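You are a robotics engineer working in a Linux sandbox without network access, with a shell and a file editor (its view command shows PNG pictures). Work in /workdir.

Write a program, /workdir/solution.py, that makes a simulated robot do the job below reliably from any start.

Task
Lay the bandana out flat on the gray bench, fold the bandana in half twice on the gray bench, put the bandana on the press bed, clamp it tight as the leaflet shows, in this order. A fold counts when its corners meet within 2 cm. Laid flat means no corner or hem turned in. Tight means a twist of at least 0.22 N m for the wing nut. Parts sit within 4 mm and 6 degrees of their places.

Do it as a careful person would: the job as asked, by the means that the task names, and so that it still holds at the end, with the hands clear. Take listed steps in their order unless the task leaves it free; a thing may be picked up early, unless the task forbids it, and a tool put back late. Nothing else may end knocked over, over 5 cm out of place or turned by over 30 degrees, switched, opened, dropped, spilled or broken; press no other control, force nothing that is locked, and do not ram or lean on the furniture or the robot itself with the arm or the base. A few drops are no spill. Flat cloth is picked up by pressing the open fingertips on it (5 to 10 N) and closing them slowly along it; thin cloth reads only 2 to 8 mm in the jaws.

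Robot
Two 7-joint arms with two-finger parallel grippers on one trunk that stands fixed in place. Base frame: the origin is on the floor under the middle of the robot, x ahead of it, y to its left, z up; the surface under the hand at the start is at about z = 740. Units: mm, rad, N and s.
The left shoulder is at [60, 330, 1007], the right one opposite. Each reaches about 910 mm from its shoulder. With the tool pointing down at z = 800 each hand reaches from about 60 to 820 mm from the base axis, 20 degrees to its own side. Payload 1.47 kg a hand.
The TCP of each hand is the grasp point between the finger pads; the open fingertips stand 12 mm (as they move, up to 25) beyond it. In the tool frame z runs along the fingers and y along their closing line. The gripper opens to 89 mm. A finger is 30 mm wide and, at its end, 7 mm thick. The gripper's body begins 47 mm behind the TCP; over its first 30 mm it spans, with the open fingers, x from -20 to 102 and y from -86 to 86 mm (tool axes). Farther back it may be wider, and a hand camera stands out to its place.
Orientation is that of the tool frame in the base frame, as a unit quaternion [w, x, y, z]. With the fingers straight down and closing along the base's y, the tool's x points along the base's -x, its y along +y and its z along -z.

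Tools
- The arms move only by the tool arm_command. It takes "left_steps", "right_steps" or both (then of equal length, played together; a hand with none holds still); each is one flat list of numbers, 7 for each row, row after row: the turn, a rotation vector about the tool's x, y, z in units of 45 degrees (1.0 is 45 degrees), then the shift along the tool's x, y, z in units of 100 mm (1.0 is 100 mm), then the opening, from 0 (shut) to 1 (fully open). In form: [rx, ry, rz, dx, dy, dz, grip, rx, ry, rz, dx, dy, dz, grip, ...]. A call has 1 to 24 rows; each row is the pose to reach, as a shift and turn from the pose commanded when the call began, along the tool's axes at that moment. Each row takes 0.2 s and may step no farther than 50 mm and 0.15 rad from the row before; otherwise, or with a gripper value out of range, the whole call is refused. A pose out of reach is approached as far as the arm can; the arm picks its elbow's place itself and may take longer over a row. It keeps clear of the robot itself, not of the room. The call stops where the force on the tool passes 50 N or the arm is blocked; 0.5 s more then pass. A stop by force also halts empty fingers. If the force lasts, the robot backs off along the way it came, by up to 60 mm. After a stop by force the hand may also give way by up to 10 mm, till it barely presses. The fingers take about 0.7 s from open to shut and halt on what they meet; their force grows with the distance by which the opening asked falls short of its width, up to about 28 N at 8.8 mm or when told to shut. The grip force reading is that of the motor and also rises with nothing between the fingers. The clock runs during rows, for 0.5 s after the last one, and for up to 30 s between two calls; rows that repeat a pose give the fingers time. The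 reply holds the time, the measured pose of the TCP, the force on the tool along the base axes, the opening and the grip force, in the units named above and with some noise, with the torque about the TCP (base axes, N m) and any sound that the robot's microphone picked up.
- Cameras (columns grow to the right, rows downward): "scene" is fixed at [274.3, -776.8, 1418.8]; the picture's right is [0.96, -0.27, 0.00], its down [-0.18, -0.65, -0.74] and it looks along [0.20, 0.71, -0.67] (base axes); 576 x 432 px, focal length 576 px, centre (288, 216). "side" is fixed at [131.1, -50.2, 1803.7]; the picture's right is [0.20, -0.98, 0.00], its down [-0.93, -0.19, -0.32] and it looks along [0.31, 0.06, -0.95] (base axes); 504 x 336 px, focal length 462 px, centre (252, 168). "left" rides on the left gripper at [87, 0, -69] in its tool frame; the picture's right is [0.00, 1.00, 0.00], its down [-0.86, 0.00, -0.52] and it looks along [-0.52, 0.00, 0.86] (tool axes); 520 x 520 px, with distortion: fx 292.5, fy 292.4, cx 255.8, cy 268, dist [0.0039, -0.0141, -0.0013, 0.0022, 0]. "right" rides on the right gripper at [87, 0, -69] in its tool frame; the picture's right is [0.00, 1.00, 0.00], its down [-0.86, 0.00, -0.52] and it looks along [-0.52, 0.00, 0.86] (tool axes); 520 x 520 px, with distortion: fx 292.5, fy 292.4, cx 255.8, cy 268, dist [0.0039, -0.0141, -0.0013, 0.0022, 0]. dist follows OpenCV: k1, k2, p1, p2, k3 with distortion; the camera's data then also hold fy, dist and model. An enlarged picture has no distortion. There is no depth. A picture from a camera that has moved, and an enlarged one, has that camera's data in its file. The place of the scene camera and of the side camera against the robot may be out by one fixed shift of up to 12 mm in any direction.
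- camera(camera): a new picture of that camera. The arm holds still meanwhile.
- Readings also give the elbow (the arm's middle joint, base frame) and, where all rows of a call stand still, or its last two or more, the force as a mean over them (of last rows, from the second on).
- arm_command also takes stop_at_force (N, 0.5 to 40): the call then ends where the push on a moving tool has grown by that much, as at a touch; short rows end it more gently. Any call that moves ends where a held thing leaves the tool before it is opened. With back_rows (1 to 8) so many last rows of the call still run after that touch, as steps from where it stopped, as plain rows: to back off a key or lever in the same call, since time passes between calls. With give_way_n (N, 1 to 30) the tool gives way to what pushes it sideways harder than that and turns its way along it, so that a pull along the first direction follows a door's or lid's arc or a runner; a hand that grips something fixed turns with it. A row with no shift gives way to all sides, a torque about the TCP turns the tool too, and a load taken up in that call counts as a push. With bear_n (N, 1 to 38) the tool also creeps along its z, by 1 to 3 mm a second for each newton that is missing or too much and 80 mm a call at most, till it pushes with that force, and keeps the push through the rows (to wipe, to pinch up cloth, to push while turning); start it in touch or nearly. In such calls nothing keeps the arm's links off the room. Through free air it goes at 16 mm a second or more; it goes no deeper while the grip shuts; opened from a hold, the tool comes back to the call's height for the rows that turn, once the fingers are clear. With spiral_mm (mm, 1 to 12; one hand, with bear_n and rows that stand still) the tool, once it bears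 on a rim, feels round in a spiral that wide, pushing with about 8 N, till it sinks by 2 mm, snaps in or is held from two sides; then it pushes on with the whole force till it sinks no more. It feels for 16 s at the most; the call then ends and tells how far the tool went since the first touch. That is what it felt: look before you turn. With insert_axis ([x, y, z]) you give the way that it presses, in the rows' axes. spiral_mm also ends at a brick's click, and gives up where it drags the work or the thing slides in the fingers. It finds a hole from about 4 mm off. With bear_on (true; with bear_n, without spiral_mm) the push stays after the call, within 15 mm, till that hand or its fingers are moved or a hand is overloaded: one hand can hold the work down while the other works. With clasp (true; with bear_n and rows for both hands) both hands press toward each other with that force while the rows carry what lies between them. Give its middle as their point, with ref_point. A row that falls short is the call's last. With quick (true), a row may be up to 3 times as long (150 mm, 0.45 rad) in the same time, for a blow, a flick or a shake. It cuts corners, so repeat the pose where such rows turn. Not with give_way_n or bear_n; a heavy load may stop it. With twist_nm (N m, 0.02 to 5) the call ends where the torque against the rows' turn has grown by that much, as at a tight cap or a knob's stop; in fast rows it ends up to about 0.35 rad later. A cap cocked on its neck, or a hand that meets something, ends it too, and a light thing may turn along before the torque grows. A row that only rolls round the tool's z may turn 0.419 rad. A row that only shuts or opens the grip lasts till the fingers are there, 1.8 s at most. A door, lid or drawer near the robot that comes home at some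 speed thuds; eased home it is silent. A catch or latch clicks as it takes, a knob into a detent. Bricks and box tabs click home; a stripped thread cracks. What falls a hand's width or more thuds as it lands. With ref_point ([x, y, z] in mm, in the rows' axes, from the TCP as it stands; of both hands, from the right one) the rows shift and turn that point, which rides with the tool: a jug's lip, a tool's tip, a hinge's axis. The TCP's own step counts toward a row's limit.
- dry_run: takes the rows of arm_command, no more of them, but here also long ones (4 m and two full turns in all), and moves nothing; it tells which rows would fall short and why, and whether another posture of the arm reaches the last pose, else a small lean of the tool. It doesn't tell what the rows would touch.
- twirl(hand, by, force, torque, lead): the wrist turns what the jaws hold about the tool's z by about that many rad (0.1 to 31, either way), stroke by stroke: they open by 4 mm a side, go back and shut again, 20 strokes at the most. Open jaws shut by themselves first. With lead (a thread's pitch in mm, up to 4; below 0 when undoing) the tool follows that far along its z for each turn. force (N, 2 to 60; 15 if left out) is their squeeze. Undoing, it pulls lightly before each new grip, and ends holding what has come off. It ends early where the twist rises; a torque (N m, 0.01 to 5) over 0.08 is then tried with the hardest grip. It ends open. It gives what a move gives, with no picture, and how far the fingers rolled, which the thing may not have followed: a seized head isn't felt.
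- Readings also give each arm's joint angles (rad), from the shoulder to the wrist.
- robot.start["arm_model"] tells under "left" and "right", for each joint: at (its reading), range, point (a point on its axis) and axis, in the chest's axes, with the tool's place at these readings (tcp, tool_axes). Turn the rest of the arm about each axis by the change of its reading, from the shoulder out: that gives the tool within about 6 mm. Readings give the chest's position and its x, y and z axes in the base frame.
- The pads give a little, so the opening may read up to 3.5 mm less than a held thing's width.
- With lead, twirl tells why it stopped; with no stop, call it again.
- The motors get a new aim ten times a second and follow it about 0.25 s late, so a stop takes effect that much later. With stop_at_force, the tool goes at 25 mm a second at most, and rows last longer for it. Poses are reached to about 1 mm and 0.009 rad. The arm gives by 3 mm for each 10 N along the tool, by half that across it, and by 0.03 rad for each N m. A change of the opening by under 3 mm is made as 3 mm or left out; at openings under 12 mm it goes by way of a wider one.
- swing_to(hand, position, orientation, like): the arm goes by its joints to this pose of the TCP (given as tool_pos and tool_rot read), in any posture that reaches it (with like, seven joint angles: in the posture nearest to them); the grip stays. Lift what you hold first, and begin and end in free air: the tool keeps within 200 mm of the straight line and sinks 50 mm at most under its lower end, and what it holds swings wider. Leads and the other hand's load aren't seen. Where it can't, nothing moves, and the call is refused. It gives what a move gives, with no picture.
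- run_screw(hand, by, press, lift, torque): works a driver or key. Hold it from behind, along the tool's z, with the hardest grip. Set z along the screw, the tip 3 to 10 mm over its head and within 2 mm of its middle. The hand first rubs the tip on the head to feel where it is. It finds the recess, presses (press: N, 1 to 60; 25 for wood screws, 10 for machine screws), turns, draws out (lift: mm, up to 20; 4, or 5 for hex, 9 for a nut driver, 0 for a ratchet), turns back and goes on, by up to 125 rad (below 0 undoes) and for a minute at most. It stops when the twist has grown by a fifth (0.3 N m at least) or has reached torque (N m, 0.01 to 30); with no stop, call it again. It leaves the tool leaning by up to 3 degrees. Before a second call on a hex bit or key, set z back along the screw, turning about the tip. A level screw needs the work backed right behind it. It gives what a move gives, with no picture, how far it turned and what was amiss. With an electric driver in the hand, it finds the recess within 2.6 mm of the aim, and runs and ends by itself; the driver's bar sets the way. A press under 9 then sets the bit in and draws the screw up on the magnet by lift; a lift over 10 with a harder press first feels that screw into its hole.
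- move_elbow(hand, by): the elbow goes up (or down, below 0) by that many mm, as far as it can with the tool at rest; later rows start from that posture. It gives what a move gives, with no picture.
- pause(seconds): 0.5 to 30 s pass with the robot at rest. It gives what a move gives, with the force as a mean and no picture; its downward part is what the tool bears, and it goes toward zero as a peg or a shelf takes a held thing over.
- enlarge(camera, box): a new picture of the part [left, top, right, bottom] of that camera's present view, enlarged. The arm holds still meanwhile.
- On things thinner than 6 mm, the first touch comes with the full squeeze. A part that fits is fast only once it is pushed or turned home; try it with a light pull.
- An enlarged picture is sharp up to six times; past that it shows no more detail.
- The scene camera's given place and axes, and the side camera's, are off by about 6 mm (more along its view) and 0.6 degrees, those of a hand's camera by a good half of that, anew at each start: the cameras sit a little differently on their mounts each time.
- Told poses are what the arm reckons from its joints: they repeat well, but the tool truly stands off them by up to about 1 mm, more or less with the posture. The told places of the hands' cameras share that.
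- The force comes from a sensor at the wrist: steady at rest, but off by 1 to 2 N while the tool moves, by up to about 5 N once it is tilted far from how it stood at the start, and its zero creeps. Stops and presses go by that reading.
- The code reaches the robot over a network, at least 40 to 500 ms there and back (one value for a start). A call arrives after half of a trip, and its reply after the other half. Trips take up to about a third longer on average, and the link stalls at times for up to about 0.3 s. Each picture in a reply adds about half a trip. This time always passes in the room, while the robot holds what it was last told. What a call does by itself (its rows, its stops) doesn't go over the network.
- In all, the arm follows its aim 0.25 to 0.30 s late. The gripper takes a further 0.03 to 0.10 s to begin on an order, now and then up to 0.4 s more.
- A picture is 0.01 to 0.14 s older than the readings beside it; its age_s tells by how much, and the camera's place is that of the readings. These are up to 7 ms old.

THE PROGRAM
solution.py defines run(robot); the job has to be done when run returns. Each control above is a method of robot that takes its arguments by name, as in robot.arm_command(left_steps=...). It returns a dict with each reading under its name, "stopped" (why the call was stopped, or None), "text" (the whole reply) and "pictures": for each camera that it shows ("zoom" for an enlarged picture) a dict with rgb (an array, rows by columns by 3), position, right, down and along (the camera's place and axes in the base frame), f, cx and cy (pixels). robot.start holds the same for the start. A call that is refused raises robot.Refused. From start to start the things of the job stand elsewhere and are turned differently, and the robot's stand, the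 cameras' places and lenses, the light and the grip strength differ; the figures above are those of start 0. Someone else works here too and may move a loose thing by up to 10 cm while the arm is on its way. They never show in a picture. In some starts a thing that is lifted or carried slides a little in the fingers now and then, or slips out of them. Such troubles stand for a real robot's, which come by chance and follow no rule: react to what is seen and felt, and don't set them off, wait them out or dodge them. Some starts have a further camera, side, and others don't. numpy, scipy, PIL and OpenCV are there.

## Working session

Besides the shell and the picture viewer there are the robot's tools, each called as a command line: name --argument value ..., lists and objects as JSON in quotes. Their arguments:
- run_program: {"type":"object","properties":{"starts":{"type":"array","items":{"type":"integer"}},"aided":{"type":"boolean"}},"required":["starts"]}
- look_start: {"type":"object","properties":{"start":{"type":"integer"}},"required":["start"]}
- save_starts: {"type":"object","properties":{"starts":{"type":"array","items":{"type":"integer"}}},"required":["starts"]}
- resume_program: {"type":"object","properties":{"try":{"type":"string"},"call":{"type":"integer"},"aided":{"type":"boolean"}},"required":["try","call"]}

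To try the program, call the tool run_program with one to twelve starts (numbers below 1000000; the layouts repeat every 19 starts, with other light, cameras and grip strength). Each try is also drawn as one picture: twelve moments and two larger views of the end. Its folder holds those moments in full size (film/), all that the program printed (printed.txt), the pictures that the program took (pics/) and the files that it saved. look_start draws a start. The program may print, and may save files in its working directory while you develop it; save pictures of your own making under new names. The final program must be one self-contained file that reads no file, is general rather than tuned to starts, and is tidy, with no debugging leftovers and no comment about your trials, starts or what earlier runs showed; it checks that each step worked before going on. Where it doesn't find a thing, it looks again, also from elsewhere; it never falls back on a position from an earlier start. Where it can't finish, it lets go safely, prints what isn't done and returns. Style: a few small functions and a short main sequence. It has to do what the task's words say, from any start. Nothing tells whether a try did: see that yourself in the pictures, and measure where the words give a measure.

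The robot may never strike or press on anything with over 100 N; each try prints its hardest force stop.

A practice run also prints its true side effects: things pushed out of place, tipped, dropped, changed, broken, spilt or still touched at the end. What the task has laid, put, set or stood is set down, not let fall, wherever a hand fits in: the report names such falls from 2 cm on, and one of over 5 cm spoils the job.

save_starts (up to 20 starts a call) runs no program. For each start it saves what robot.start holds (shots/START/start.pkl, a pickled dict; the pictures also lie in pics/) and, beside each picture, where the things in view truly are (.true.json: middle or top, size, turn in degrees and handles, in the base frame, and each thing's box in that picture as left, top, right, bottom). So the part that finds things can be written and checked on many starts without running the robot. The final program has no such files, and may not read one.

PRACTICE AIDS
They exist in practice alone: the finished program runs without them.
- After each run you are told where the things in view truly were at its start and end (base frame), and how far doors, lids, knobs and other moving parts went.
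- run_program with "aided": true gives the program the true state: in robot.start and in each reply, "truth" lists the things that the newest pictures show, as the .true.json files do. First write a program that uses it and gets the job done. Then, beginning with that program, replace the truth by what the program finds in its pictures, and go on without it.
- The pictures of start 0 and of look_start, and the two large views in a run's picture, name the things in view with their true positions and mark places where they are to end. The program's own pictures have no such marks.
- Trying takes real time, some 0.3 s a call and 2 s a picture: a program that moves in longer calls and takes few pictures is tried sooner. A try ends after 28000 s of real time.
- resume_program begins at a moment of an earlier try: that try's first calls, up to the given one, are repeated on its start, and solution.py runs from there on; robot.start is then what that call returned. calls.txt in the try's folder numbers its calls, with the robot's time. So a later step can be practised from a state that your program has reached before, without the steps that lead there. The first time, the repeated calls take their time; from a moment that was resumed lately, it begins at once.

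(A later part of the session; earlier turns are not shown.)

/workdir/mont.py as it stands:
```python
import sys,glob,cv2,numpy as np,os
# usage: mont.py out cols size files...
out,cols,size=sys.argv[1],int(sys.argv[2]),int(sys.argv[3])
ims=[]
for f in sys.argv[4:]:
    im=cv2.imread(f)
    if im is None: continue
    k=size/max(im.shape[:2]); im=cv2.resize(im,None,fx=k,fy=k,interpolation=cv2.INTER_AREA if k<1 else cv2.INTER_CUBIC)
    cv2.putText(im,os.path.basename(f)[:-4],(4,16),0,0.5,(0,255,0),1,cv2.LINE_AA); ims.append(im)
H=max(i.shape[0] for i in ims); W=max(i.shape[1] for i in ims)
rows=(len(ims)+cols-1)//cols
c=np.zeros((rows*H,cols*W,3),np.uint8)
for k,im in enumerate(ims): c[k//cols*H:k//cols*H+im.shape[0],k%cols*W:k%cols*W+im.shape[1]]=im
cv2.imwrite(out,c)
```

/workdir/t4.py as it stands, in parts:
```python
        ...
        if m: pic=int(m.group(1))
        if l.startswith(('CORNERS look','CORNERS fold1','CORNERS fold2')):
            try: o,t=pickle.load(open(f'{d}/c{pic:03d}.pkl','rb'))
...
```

View /workdir/v/a.png

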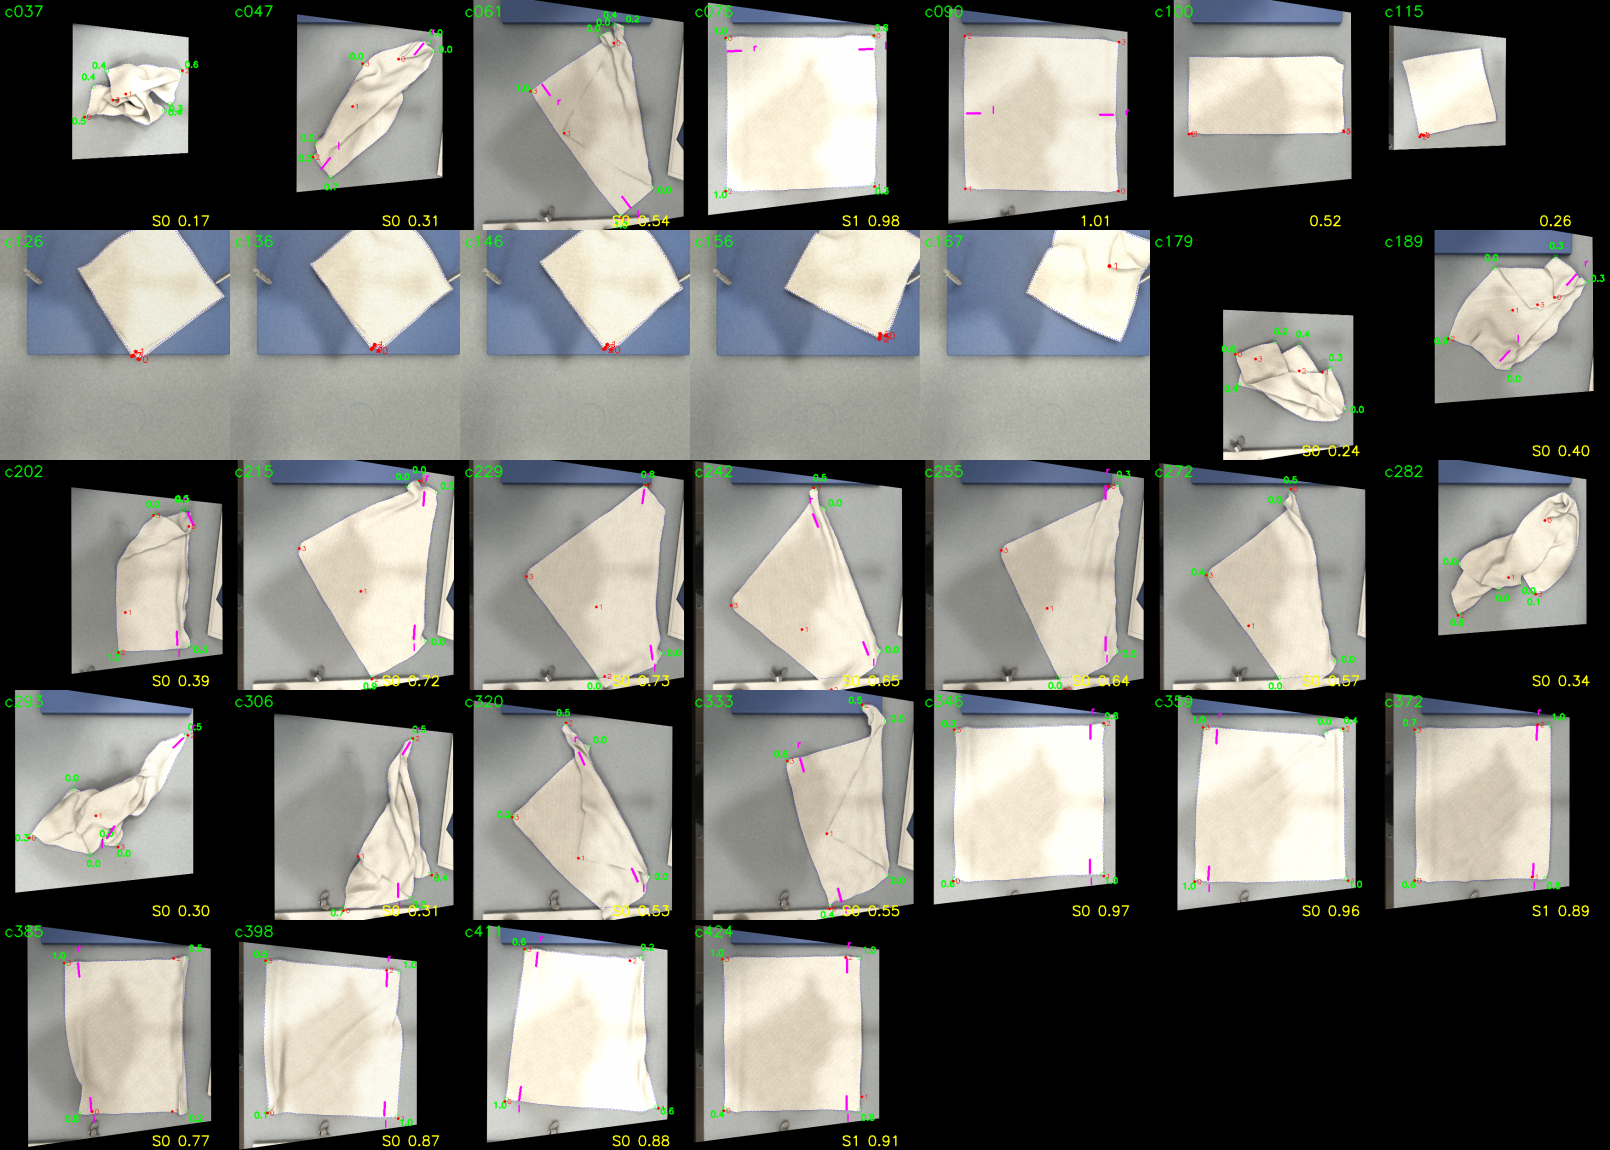

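```bash
cd /workdir && python3 mont.py v/a.png 7 230 $(ls runs/040_start57/c*.png) && grep -E "^(SHEET|CORNERS|FLAT|TROUBLE|OFFSET|BITE|STROKE|RESULT|LAID|NO ROOM|free)" runs/040_start57/log.txt | sed -e 's/CORNERS look//' -e 's/d01.*top/top/' | grep -v "FLAT False" | cut -c1-150 | head -120
```

```text
free 207.0 240 616.0 [ 432.9 -335.5]
SHEET box 193 143 area 0.172 short [14. 14.  6. 26.] sides [160. 118. 182. 143.] flaws [211. 154. 102. 132.] wave 15
 [[420, 99, 741], [506, 31, 741], [566, -64, 741], [513, 75, 779]] top 814 open 0.17 [508  29 767]
SHEET box 289 154 area 0.316 short [ 2. 45.  5.  3.] sides [310. 113. 255.  99.] flaws [101.  67. 225. 149.] wave 38
 [[397, 16, 751], [386, -43, 741], [558, -133, 771], [538, -150, 741]] top 782 open 0.31 [ 495 -110  751]
LAID False -1 223
SHEET box 331 219 area 0.537 short [ 3. 17.  7.  2.] sides [267. 221. 336. 156.] flaws [150.  95.  49.  46.] wave 23
 [[401, 156, 741], [363, 38, 741], [301, -117, 762], [475, -165, 742]] top 785 open 0.53 [338 -43 747]
LAID False 1 308
SHEET box 336 334 area 0.997 short [3. 1. 2. 1.] sides [330. 322. 330. 324.] flaws [ 5.  4. 10.  7.] wave 8
 [[596, 133, 741], [270, 132, 741], [266, -198, 745], [597, -193, 741]] top 749 open 0.97 [430 -31 742]
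FLAT True
SHEET box 339 170 area 0.515 short [1. 3. 3. 8.] sides [333. 167. 338. 167.] flaws [ 23.  77.  97. 159.] wave 3
CORNERS fold1 [[603, 13, 742], [274, 14, 741], [263, 7, 741], [601, 12, 741]] top 755 open 0.49 [434 -65 742]
RESULT {'left': 0.0, 'right': 3.0} [-0.2 -0.4  0.4]
RESULT {'left': 0.0, 'right': 3.0} [-0.1 -0.3  0.1]
RESULT {'left': 0.0, 'right': 3.0} [ 0.1 -0.3  0.2]
TROUBLE the hems cannot be gripped for the second fold
SHEET box 200 184 area 0.238 short [ 0. 24. 24.  1.] sides [217. 213. 203.  38.] flaws [251. 134.  63. 122.] wave 20
 [[567, -65, 742], [340, -56, 741], [334, -64, 741], [561, -59, 741]] top 802 open 0.25 [454 -98 755]
SHEET box 277 198 area 0.327 short [ 12. 104.  12.   2.] sides [272. 188. 212. 202.] flaws [ 89. 239.  82.  80.] wave 81
 [[399, 18, 741], [562, -143, 741], [461, -74, 757], [335, -14, 741]] top 779 open 0.32 [ 468 -103  752]
LAID False 1 261
SHEET box 301 186 area 0.324 short [45. 50. 18.  0.] sides [234. 164. 269. 206.] flaws [124. 189.  89.  54.] wave 65
 [[576, 118, 750], [534, -160, 741], [580, 20, 741], [489, 75, 741]] top 772 open 0.33 [534 -27 748]
LAID False -1 248
SHEET box 302 227 area 0.452 short [ 1.  3.  2. 27.] sides [278. 216. 221. 226.] flaws [ 59.  44.  87. 124.] wave 55
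 [[469, 66, 747], [262, -125, 741], [488, -152, 746], [367, 55, 743]] top 770 open 0.44 [348 -46 747]
LAID False 1 323
SHEET box 331 321 area 0.736 short [ 1. 15.  4. 41.] sides [292. 304.  55. 443.] flaws [ 41.  16.  38. 325.] wave 119
 [[445, 169, 741], [309, -73, 741], [579, -207, 754], [530, 38, 744]] top 771 open 0.72 [480   4 746]
LAID False -1 274
SHEET box 332 331 area 0.883 short [18.  2. 19.  3.] sides [292. 285. 315. 335.] flaws [17. 29. 57. 18.] wave 19
 [[580, 163, 741], [272, 122, 741], [258, -157, 749], [531, -118, 741]] top 766 open 0.86 [423  -8 743]
STROKE right touch 740.9 [ 558.2 -137.7  730.8 -136.2   -0.     0.5   84. ] 84.0 [-0.9  1.4  3.5]
SHEET box 338 334 area 0.987 short [15.  4. 28.  3.] sides [319. 317. 330. 330.] flaws [14. 11. 40.  9.] wave 7
 [[619, 124, 741], [308, 100, 741], [293, -210, 746], [572, -161, 741]] top 750 open 0.96 [457 -44 742]
LAID False 1 276
SHEET box 338 336 area 0.942 short [1. 3. 7. 7.] sides [336. 329. 329. 298.] flaws [ 2.  4.  6. 40.] wave 13
 [[604, -169, 741], [571, 120, 741], [290, 173, 744], [274, -163, 741]] top 757 open 0.91 [443  -5 742]
SHEET box 436 169 area 0.405 short [29. 70. 59.  2.] sides [432. 171. 370. 143.] flaws [102. 289.  20. 118.] wave 48
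 [[189, 56, 732], [427, 13, 745], [591, -141, 741], [355, 30, 743]] top 791 open 0.41 [399 -26 750]
LAID False 1 425
SHEET box 457 192 area 0.373 short [147. 138.   2.   2.] sides [457. 145. 460. 179.] flaws [134.  24. 359. 111.] wave 125
 [[566, 145, 743], [304, -1, 742], [334, -235, 767], [281, 19, 741]] top 775 open 0.39 [399 -34 746]
LAID False -1 276
SHEET box 322 308 area 0.791 short [2. 8. 1. 3.] sides [293. 309. 302. 270.] flaws [54. 33.  7. 34.] wave 4
 [[289, 134, 741], [255, -179, 741], [546, -204, 741], [536, 66, 741]] top 766 open 0.77 [417 -35 744]
LAID False 1 271
SHEET box 326 325 area 0.868 short [1. 5. 1. 4.] sides [293. 307. 299. 322.] flaws [18. 28. 35. 14.] wave 10
 [[323, 167, 741], [287, -153, 741], [579, -175, 741], [597, 108, 741]] top 772 open 0.84 [456  -5 743]
LAID False 1 304
SHEET box 332 306 area 0.893 short [ 6.  2. 13.  8.] sides [322. 303. 318. 309.] flaws [14. 15. 35. 25.] wave 8
 [[572, 135, 741], [280, 89, 741], [325, -226, 761], [600, -158, 741]] top 766 open 0.87 [459 -49 743]
LAID False -1 304
SHEET box 339 297 area 0.828 short [12.  2. 10.  1.] sides [330. 268. 333. 300.] flaws [14. 16. 66. 26.] wave 25
 [[517, 142, 741], [251, 127, 741], [276, -188, 741], [518, -160, 741]] top 757 open 0.81 [410 -27 743]
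LAID False 1 303
SHEET box 344 242 area 0.685 short [3. 3. 3. 2.] sides [313. 231. 333. 235.] flaws [44. 22. 96. 56.] wave 8
 [[548, 135, 747], [383, 88, 743], [404, -220, 741], [603, -168, 741]] top 770 open 0.67 [497 -48 745]
SHEET box 366 161 area 0.341 short [14. 19. 60. 38.] sides [343. 162. 278. 131.] flaws [108.  32. 249. 130.] wave 47
 [[469, -72, 741], [571, -154, 753], [444, 46, 756], [301, 44, 751]] top 788 open 0.34 [441 -45 755]
LAID False 1 328
SHEET box 324 322 area 0.608 short [  3.  21. 184.  12.] sides [317. 306. 288. 336.] flaws [  9.  44. 203.  35.] wave 158
 [[440, -40, 744], [583, 135, 741], [323, -1, 741], [522, -207, 773]] top 774 open 0.60 [515 -33 745]
SHEET box 341 172 area 0.347 short [ 6. 52. 26.  3.] sides [370. 235. 205.  73.] flaws [263.  81.  95.  91.] wave 38
 [[347, 35, 749], [454, -2, 750], [553, -121, 757], [480, 17, 753]] top 772 open 0.35 [449 -75 749]
LAID False 1 215
SHEET box 354 189 area 0.375 short [116.  55.  24.  20.] sides [291. 175. 349. 192.] flaws [208. 149.  85.  67.] wave 96
 [[443, -199, 751], [400, -85, 752], [540, 63, 757], [402, -74, 758]] top 771 open 0.37 [517 -68 747]
LAID False 1 317
SHEET box 330 296 area 0.592 short [  6.   1. 129.   6.] sides [334. 292. 334. 264.] flaws [ 36.   5. 166.  39.] wave 113
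 [[442, -220, 756], [367, 94, 757], [609, 183, 741], [475, -74, 757]] top 768 open 0.58 [510  -9 745]
LAID False -1 306
SHEET box 338 333 area 1.000 short [ 1.  1. 13.  6.] sides [330. 329. 330. 329.] flaws [ 5.  2. 20.  5.] wave 6
 [[251, -190, 743], [258, 138, 752], [577, 147, 741], [567, -178, 741]] top 755 open 0.96 [418 -22 742]
STROKE right touch 740.6 [ 570.4 -171.7  730.4 -134.7   -0.1    0.4   84. ] 84.4 [-0.6  2.2  3.3]
SHEET box 338 327 area 0.980 short [ 3. 11. 14.  2.] sides [339. 319. 332. 326.] flaws [ 2. 11. 18. 12.] wave 4
 [[291, -220, 746], [307, 103, 752], [630, 97, 741], [607, -226, 741]] top 760 open 0.96 [463 -63 742]
LAID False -1 269
SHEET box 337 335 area 1.004 short [ 2. 20.  5.  1.] sides [336. 323. 330. 332.] flaws [ 2. 31.  4.  3.] wave 6
 [[227, 123, 747], [554, 110, 755], [552, -213, 741], [255, -180, 763]] top 763 open 0.97 [389 -46 742]
LAID False 1 295
SHEET box 339 338 area 1.002 short [13.  6.  6.  1.] sides [324. 337. 331. 337.] flaws [24.  4.  6.  3.] wave 8
 [[270, 145, 746], [597, 131, 749], [599, -190, 742], [289, -172, 765]] top 765 open 0.98 [433 -25 742]
STROKE right touch 740.6 [ 282.2 -178.3  730.  -225.2    0.1    0.    84. ] 84.7 [0.8 1.2 7.6]
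SHEET box 337 333 area 0.996 short [4. 1. 5. 4.] sides [330. 323. 335. 332.] flaws [ 5.  3. 12.  4.] wave 3
 [[222, 103, 746], [549, 104, 749], [560, -219, 743], [234, -218, 753]] top 760 open 0.98 [390 -59 742]
FLAT True
TROUBLE the bandana cannot be lifted for the first fold
SHEET box 342 316 area 0.940 short [3. 4. 2. 0.] sides [326. 315. 328. 302.] flaws [30. 15. 10.  7.] wave 9
 [[216, 99, 746], [543, 101, 749], [549, -207, 743], [223, -196, 752]] top 758 open 0.90 [383 -52 743]
LAID False 1 299
SHEET box 339 337 area 1.029 short [6. 5. 4. 2.] sides [333. 332. 339. 336.] flaws [5. 3. 2. 1.] wave 3
 [[604, 132, 745], [612, -192, 753], [281, -207, 741], [279, 123, 751]] top 757 open 0.99 [442 -35 742]
FLAT True
```

View /workdir/v/a.png

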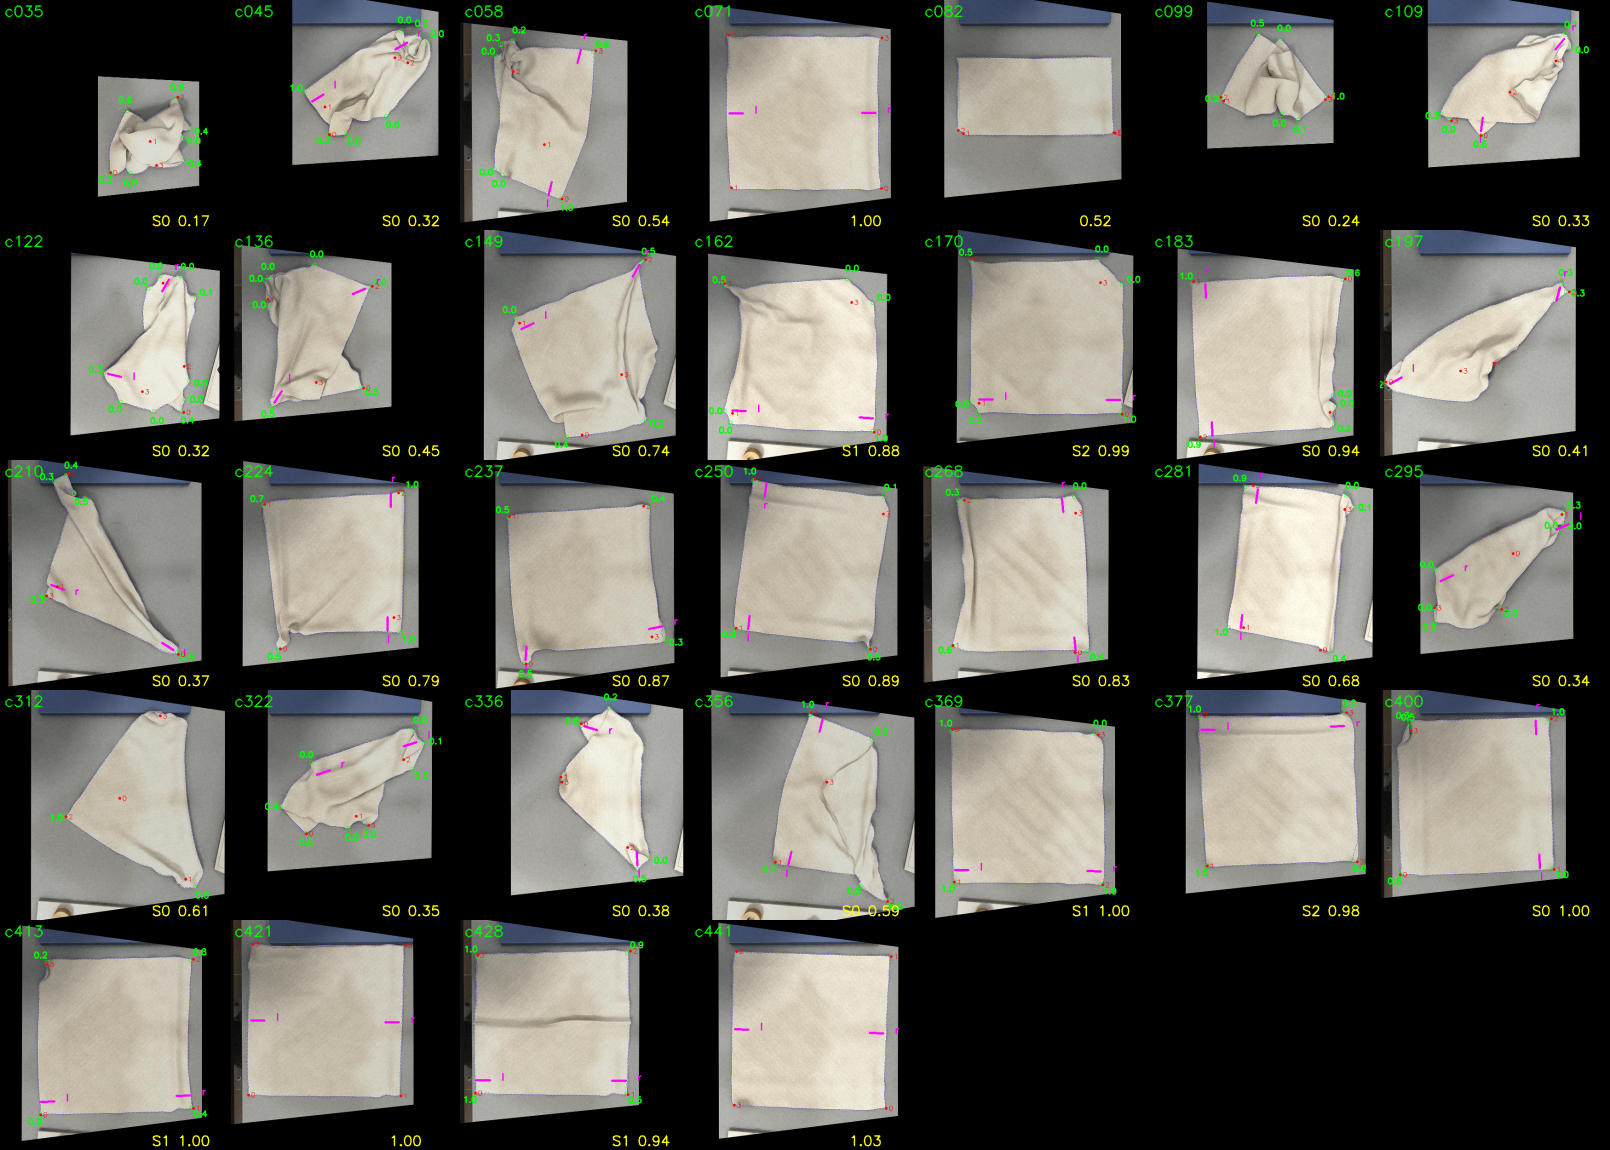

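```bash
cd /workdir && python3 mont.py v/a.png 7 230 $(ls runs/040_start60/c*.png); for d in runs/03[4-9]_* runs/040_*; do r=$(grep -E "^(RESULT|SPAN|CORNERS fold2|TROUBLE)" $d/log.txt | sed -e 's/CORNERS fold2.*max/max/' -e "s/RESULT {'left': /R/" -e "s/, 'right': /,/" -e 's/} \[.*//' -e 's/top.*//' -e 's/SPAN \([0-9]*\)[0-9.]* \([0-9]*\).*/span \1>\2/' | tr '\n' ' '); [ -n "$r" ] && echo $d $r; done; sed -n 118,142p runs/040_start57/log.txt | cut -c1-260
```

```text
runs/034_start0 R4.0,2.8} 16.31713779844165 max 47
runs/034_start1 R4.3,2.7} 19.33770260849738 max 34
runs/034_start11 R2.5,2.2} 21.427647638287027 max 43
runs/034_start16 TROUBLE a nut is not on its stud TROUBLE a nut is not on its stud
runs/034_start2 TROUBLE the first fold is not true
runs/034_start4 TROUBLE the first fold is not true
runs/035_start19 R3.1,3.6 span 130>152 max 17
runs/035_start20 R2.3,3.1 span 129>151 max 17
runs/035_start21 R3.1,2.9 span 131>152 max 12
runs/035_start22 R3.2,2.9 span 129>148 max 21
runs/035_start23 R3.0,2.7 span 129>153 max 55
runs/035_start24 R3.6,2.9 span 126>143 max 55
runs/035_start25 R2.9,2.9 span 131>151 max 33
runs/035_start26 R2.9,2.9 span 127>149 max 44
runs/035_start27 R3.3,2.9 span 129>153 max 12
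runs/035_start28 R3.2,3.2 span 127>151 max 35
runs/035_start31 R12.3,3.2 R2.9,3.2 span 130>160 max 31 TROUBLE the folded bandana cannot be gripped
runs/036_start32 R4.3,3.5 span 126>150 max 27
runs/036_start33 R3.2,5.2
runs/036_start34 R0.0,2.9 span 128>168
runs/036_start35 R11.2,3.1 R1.9,3.1 span 128>157 max 38
runs/036_start36 R3.2,3.2 span 131>153 max 15
runs/036_start38 R2.8,2.8 span 129>151 max 37
runs/036_start43 R3.2,3.2 span 124>151 max 20
runs/037_start36 R3.2,2.7 span 129>151 max 13
runs/037_start38 R3.1,3.6 span 131>153 max 10
runs/037_start39 R3.1,3.1 span 129>151 max 13
runs/037_start43 R3.2,2.9 span 127>154 max 8
runs/040_start57 R0.0,3.0 R0.0,3.0 R0.0,3.0 TROUBLE the hems cannot be gripped for the second fold TROUBLE the bandana cannot be lifted for the first fold
runs/040_start59 R3.2,3.2 span 127>152 max 10
runs/040_start60 R2.4,2.7 span 127>155 max 40 TROUBLE the second fold is not true R4.5,2.7 span 128>151 max 16
runs/040_start62 R3.1,2.9 span 129>153 max 9
runs/040_start64 R3.1,3.1 span 130>152 max 8
runs/040_start65 R3.7,3.7 span 129>151 max 8
runs/040_start67 R3.2,2.7 span 128>152 max 13
runs/040_start68 R3.2,2.9 span 127>151 max 13
runs/040_start69 R3.2,3.2 span 128>150 max 12
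runs/040_start71 R3.2,5.6 span 126>149 max 9
runs/040_start73 R3.2,3.2 span 126>148 max 10
runs/040_start75 R3.2,2.7 span 127>151 max 9 TROUBLE the bandana did not come onto the bed in shape
82 pic l
SHEET box 339 170 area 0.515 short [1. 3. 3. 8.] sides [333. 167. 338. 167.] flaws [ 23.  77.  97. 159.] wave 3
CORNERS fold1 [[603, 13, 742], [274, 14, 741], [263, 7, 741], [601, 12, 741]] d01 329 d23 338 d03 2 d12 13 max 340 top 755 open 0.49 [434 -65 742]
83 arm_c 218.5 746s  l[428.7, 87.2, 918.1] F[0.0, -0.1, 0.1] T0.01 w63.8 q[-0.1 -0.2  1.7] e1303 
84 arm_c 221.3 748s  r[426.9, -132.5, 783.5] F[0.4, -0.1, 0.1] T0.0 w52.1 q[0.2 0.6 2.2] e1285 
85 arm_c 222.8 753s {'stop_at_force': 8} r[427.3, -132.4, 765.1] F[0.0, 0.2, 0.0] T0.02 w52.1 q[0.3 0.5 2.3] e1277 
86 arm_c 231.2 795s {'bear_n': 6} r[428.3, -131.7, 766.7] F[-0.7, 0.5, 6.0] T0.02 w8.4 q[0.3 0.5 2.3] e1278 
PINCH 0 [(52, 8.4, [0.0, -0.0])]
87 arm_c 233.7 809s  l[428.1, 14.6, 767.0] F[0.2, -0.7, 0.3] T0.01 w63.8 q[ 0.3 -0.   1.5] e1266 
88 arm_c 236.8 831s  l[428.2, 2.7, 772.1] F[-0.1, -0.2, 0.1] T0.01 w39.5 q[ 0.3 -0.1  1.5] e1266 r[427.0, -132.3, 854.1] F[0.1, 0.2, -0.3] T0.0 w3.0 q[-0.   0.6  2.1] e1300 
89 arm_c 239.9 846s  l[428.0, 2.9, 773.0] F[-0.2, -0.4, 0.4] T0.01 w0.0 q[ 0.3 -0.1  1.5] e1266 
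RESULT {'left': 0.0, 'right': 3.0} [-0.2 -0.4  0.4]
90 arm_c 241.6 858s  l[427.1, -7.1, 771.5] F[-0.1, -0.6, 0.2] T0.02 w39.9 q[ 0.4 -0.   1.5] e1264 r[428.6, -132.2, 871.8] F[0.0, 0.0, -0.2] T0.0 w3.0 q[-0.   0.6  2. ] e1301 
91 arm_c 244.9 873s  l[427.6, -7.2, 773.9] F[-0.1, -0.3, 0.1] T0.01 w0.0 q[ 0.3 -0.   1.6] e1264 
RESULT {'left': 0.0, 'right': 3.0} [-0.1 -0.3  0.1]
92 arm_c 246.6 883s  l[427.6, -17.2, 771.4] F[0.1, -0.5, 0.4] T0.0 w39.9 q[ 0.4 -0.   1.6] e1262 r[428.3, -131.2, 886.7] F[0.0, 0.0, -0.4] T0.0 w3.0 q[-0.1  0.6  2. ] e1302 
93 arm_c 249.7 897s  l[428.2, -16.9, 773.8] F[0.1, -0.3, 0.2] T0.0 w0.0 q[ 0.4 -0.   1.6] e1262 
RESULT {'left': 0.0, 'right': 3.0} [ 0.1 -0.3  0.2]
94 arm_c 250.6 900s  l[455.9, -17.3, 773.3] F[-0.2, -0.7, 0.5] T0.01 w0.0 q[ 0.4 -0.1  1.6] e1253 r[457.5, -131.7, 886.3] F[0.0, 0.4, -0.1] T0.01 w3.0 q[0.  0.6 2. ] e1299 
95 arm_c 255.5 937s {'stop_at_force': 8} r[456.6, -132.0, 779.9] F[0.0, 0.3, 1.2] T0.02 w3.0 q[0.3 0.5 2.2] e1276 
96 arm_c 257.8 951s  l[455.8, -16.7, 893.9] F[-0.3, -0.6, 0.2] T0.03 w30.0 q[ 0.2 -0.2  1.8] e1289 r[455.5, -132.2, 895.4] F[-0.2, 0.1, 0.1] T0.01 w30.0 q[0.  0.5 2. ] e1299 
TROUBLE the hems cannot be gripped for the second fold
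97 arm_c 262.3 957s  l[360.5, -25.6, 1172.5] F[0.1, -0.4, 0.0] T0.01 w88.9 q[-0.1  0.   1. ] e1304 r[390.2, -335.7, 984.5] F[-0.1, 0.2, 0.1] T0.01 w88.9 q[-0.5  0.2  1.4] e1288 
98 pic l
99 pic l
```

View /workdir/v/a.png

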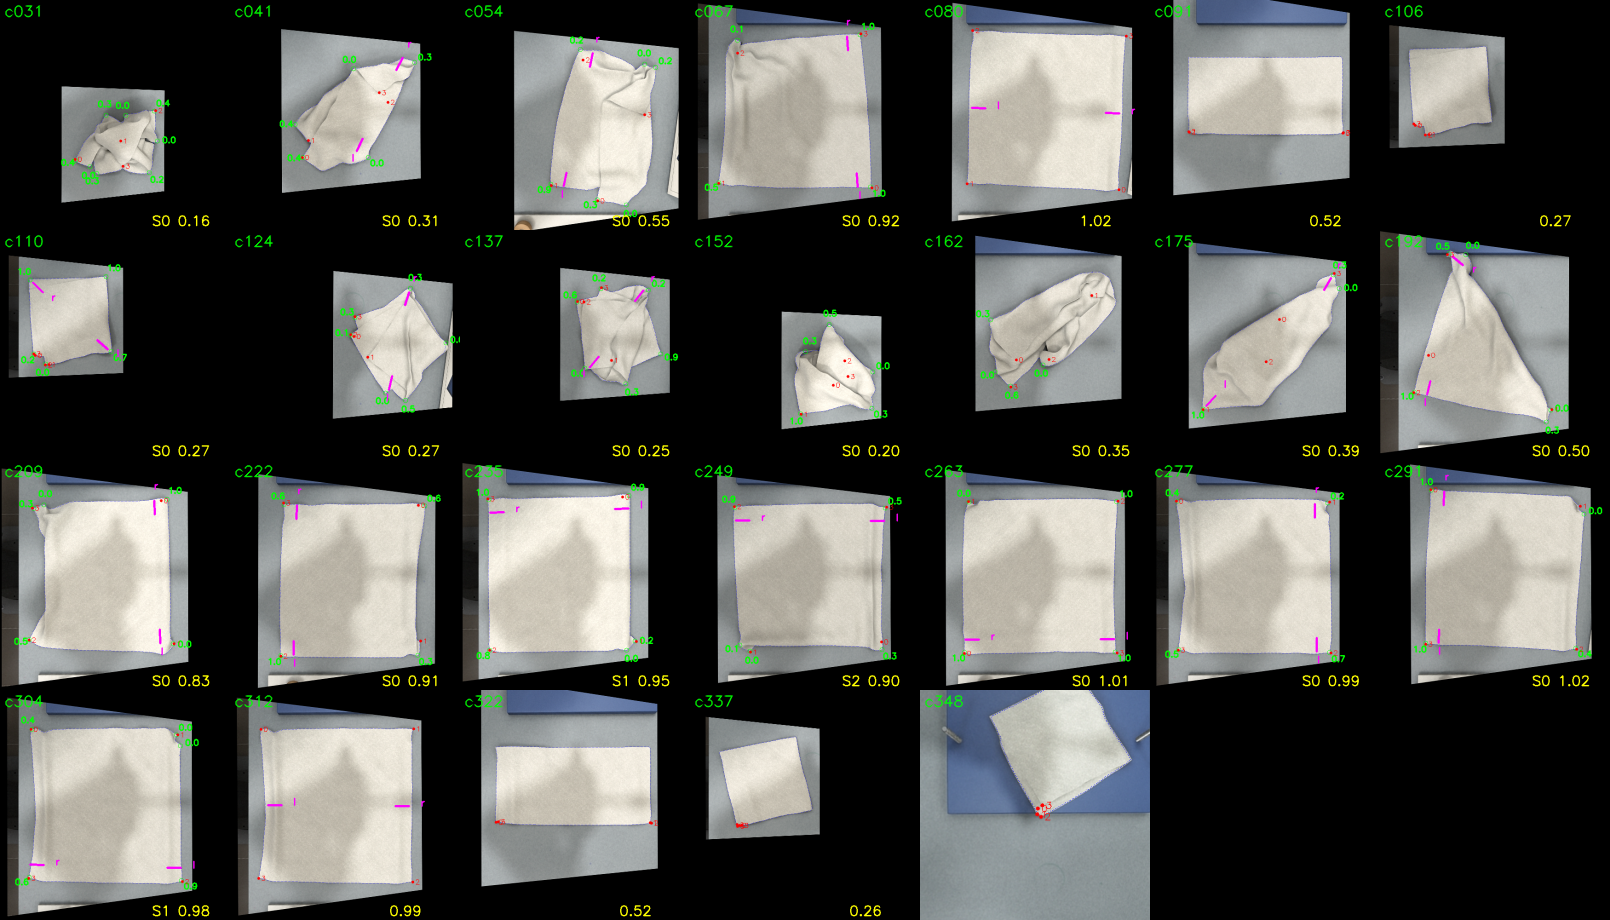

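```bash
cd /workdir && python3 mont.py v/a.png 4 400 runs/040_start75/c{333,346,359,372,385,398,411,424}.png runs/040_start60/c{209,222,235,249}.png; awk 'NR>500' runs/040_start75/log.txt | grep -E "^(SHEET|CORNERS|LAID|PINCH|span|gaps)" | sed -e 's/CORNERS look//' -e 's/d01.*top/top/' | cut -c1-150
```

```text
span 303.94138067826793
LAID False -1 304
SHEET box 340 330 area 0.974 short [4. 3. 2. 0.] sides [333. 317. 326. 319.] flaws [ 7. 18.  3.  8.] wave 6
 [[253, 190, 742], [578, 178, 745], [579, -152, 741], [254, -138, 741]] top 752 open 0.95 [416  20 742]
PINCH 0 [(44, 2.0, [0.0, 0.0]), (44, 2.0, [-0.0, -0.0])]
gaps [167, 167, 167, 167] {'left': 270, 'right': -270} [1 0]
span 300.5004349594047
LAID False 1 301
SHEET box 338 330 area 0.957 short [2. 4. 1. 3.] sides [337. 304. 314. 327.] flaws [ 4. 10. 26. 11.] wave 7
 [[278, 190, 745], [608, 187, 746], [599, -140, 741], [295, -143, 741]] top 756 open 0.95 [447  28 742]
PINCH 0 [(44, 2.0, [0.0, 0.0]), (44, 2.0, [-0.0, -0.0])]
gaps [173, 173, 173, 173] {'left': 270, 'right': -270} [-1  0]
span 300.994136470751
LAID False -1 301
SHEET box 342 295 area 0.893 short [3. 3. 2. 5.] sides [333. 292. 333. 287.] flaws [ 7. 19. 24. 45.] wave 4
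 [[256, 189, 742], [510, 181, 741], [521, -149, 743], [255, -138, 741]] top 756 open 0.88 [414  23 742]
PINCH 0 [(44, 2.0, [-0.0, 0.0]), (44, 2.0, [-0.0, -0.0])]
gaps [174, 174, 174, 174] {'left': 270, 'right': -270} [1 0]
span 305.3020113572266
LAID False 1 305
SHEET box 347 270 area 0.766 short [1. 3. 3. 1.] sides [336. 267. 332. 213.] flaws [106.  43.  27.  17.] wave 23
 [[380, 191, 741], [554, 191, 741], [556, -140, 745], [319, -131, 741]] top 771 open 0.75 [474  29 745]
PINCH 0 [(44, 2.7, [-0.0, 0.0]), (44, 2.4, [0.0, -0.0])]
gaps [169, 169, 169, 169] {'left': 270, 'right': -270} [-1  0]
span 295.10121730147284
LAID False -1 295
SHEET box 337 303 area 0.872 short [0. 4. 2. 3.] sides [330. 291. 320. 279.] flaws [51. 25. 21. 12.] wave 9
 [[262, 193, 743], [545, 206, 741], [519, -114, 745], [257, -136, 741]] top 769 open 0.85 [401  38 744]
PINCH 0 [(44, 2.0, [0.0, 0.0]), (44, 2.0, [0.0, -0.0])]
gaps [156, 156, 156, 156] {'left': 270, 'right': -270} [1 0]
span 296.61462238159845
LAID False 1 297
SHEET box 337 329 area 0.876 short [ 2.  3. 50. 16.] sides [334. 312. 307. 337.] flaws [ 4. 13. 70. 13.] wave 48
 [[279, 167, 747], [610, 184, 742], [549, -136, 742], [320, -161, 741]] top 764 open 0.86 [457  18 743]
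PINCH 0 [(44, 2.4, [0.0, 0.0]), (44, 2.0, [0.0, -0.0])]
gaps [169, 169, 169, 169] {'left': 270, 'right': -270} [-1  0]
span 298.96341196781805
LAID False -1 299
SHEET box 339 302 area 0.912 short [3. 5. 3. 3.] sides [336. 293. 335. 290.] flaws [ 8. 18. 25. 37.] wave 7
 [[254, 188, 743], [553, 159, 741], [517, -142, 744], [250, -139, 741]] top 757 open 0.88 [413  23 742]
```

View /workdir/v/a.png

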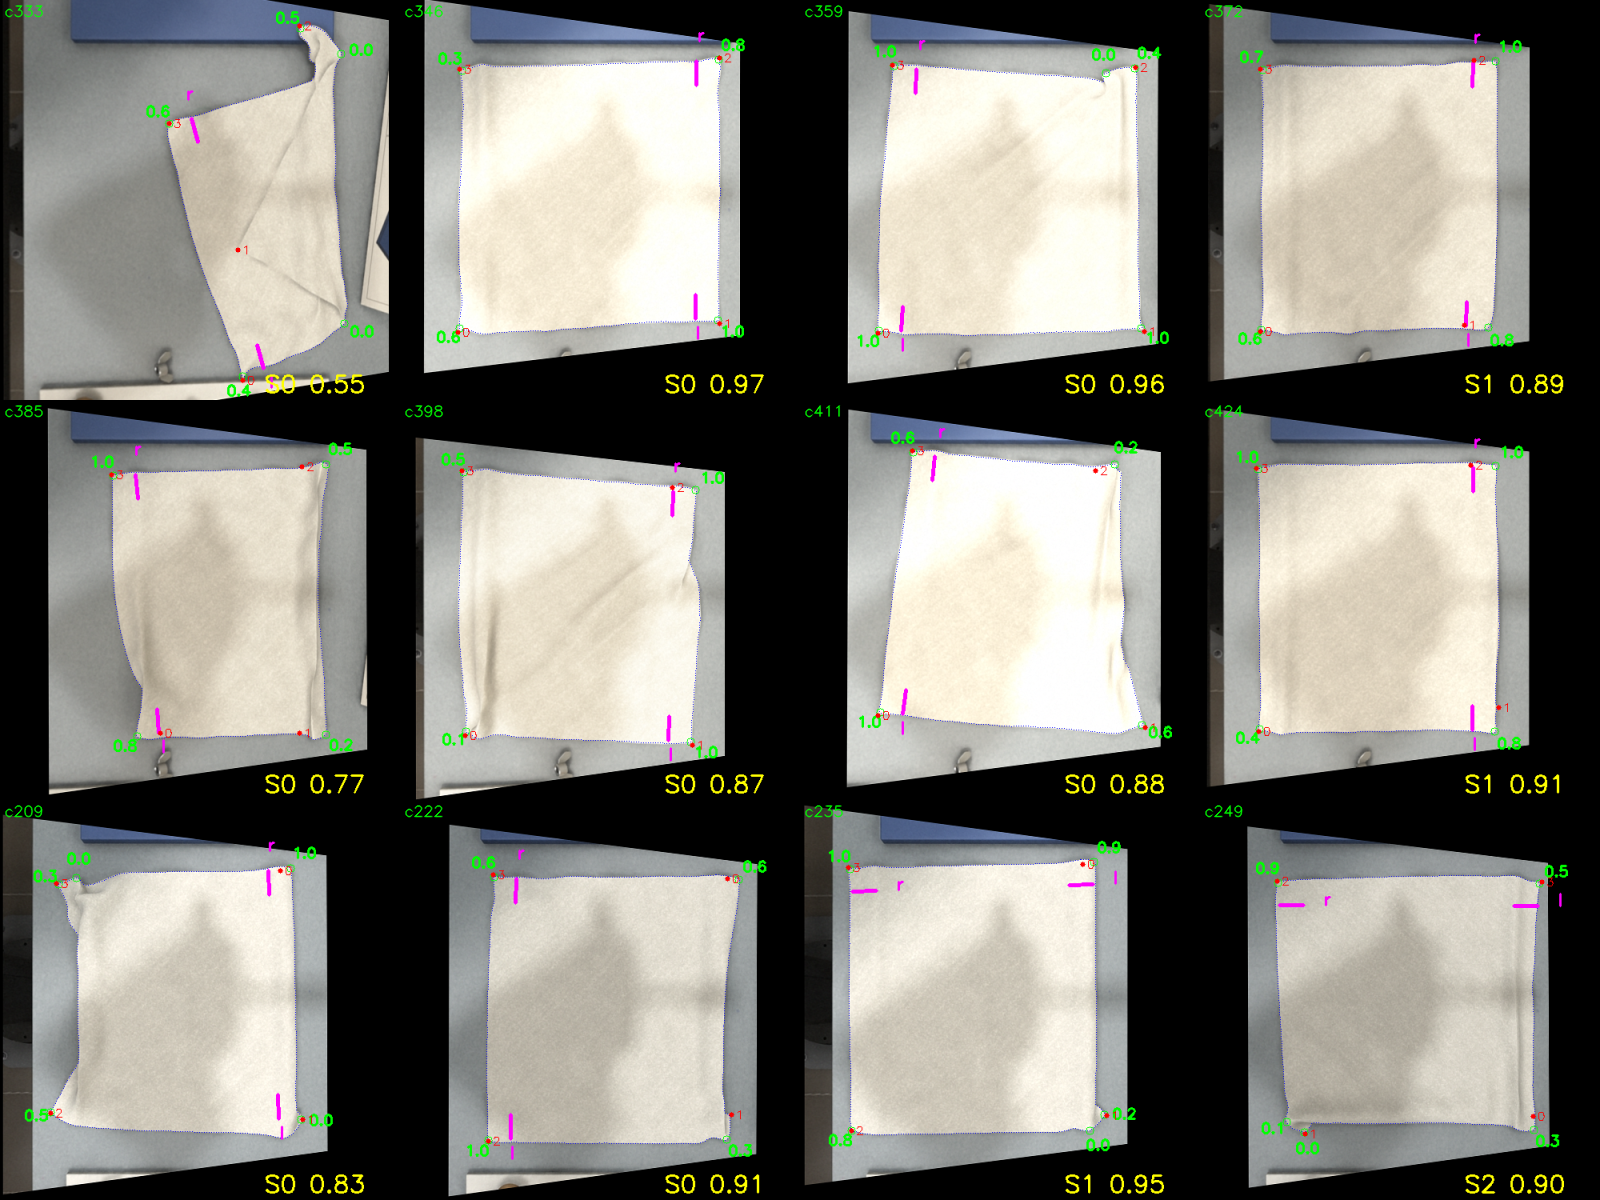

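```bash
cd /workdir; ls runs | sed 's/_start.*//' | uniq -c | tr '\n' ';'; grep -l "RESULT" runs/*/log.txt | head -30 | tr '\n' ' '
```

```text
      1 002;      1 003;      1 004;      4 005;      4 006;      6 007;      6 008;      8 009;      6 010;      8 011;      1 012;      1 013;      1 014;      1 015;      1 016;      1 017;      1 018;      1 019;      1 020;      1 021;      1 022;      1 023;      1 024;      1 025;      8 026;      3 027;      3 028;      4 029;      7 030;      7 031;      1 032;      1 033;     12 034;     12 035;     12 036;     12 037;      1 038;      1 039;     12 040;runs/012_start5/log.txt runs/013_start1/log.txt runs/014_start5/log.txt runs/015_start1/log.txt runs/016_start5/log.txt runs/017_start1/log.txt runs/018_start5/log.txt runs/019_start16/log.txt runs/020_start16/log.txt runs/022_start16/log.txt runs/023_start5/log.txt runs/024_start16/log.txt runs/025_start5/log.txt runs/034_start0/log.txt runs/034_start1/log.txt runs/034_start11/log.txt runs/035_start19/log.txt runs/035_start20/log.txt runs/035_start21/log.txt runs/035_start22/log.txt runs/035_start23/log.txt runs/035_start24/log.txt runs/035_start25/log.txt runs/035_start26/log.txt runs/035_start27/log.txt runs/035_start28/log.txt runs/035_start31/log.txt runs/036_start32/log.txt runs/036_start33/log.txt runs/036_start34/log.txt 
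```

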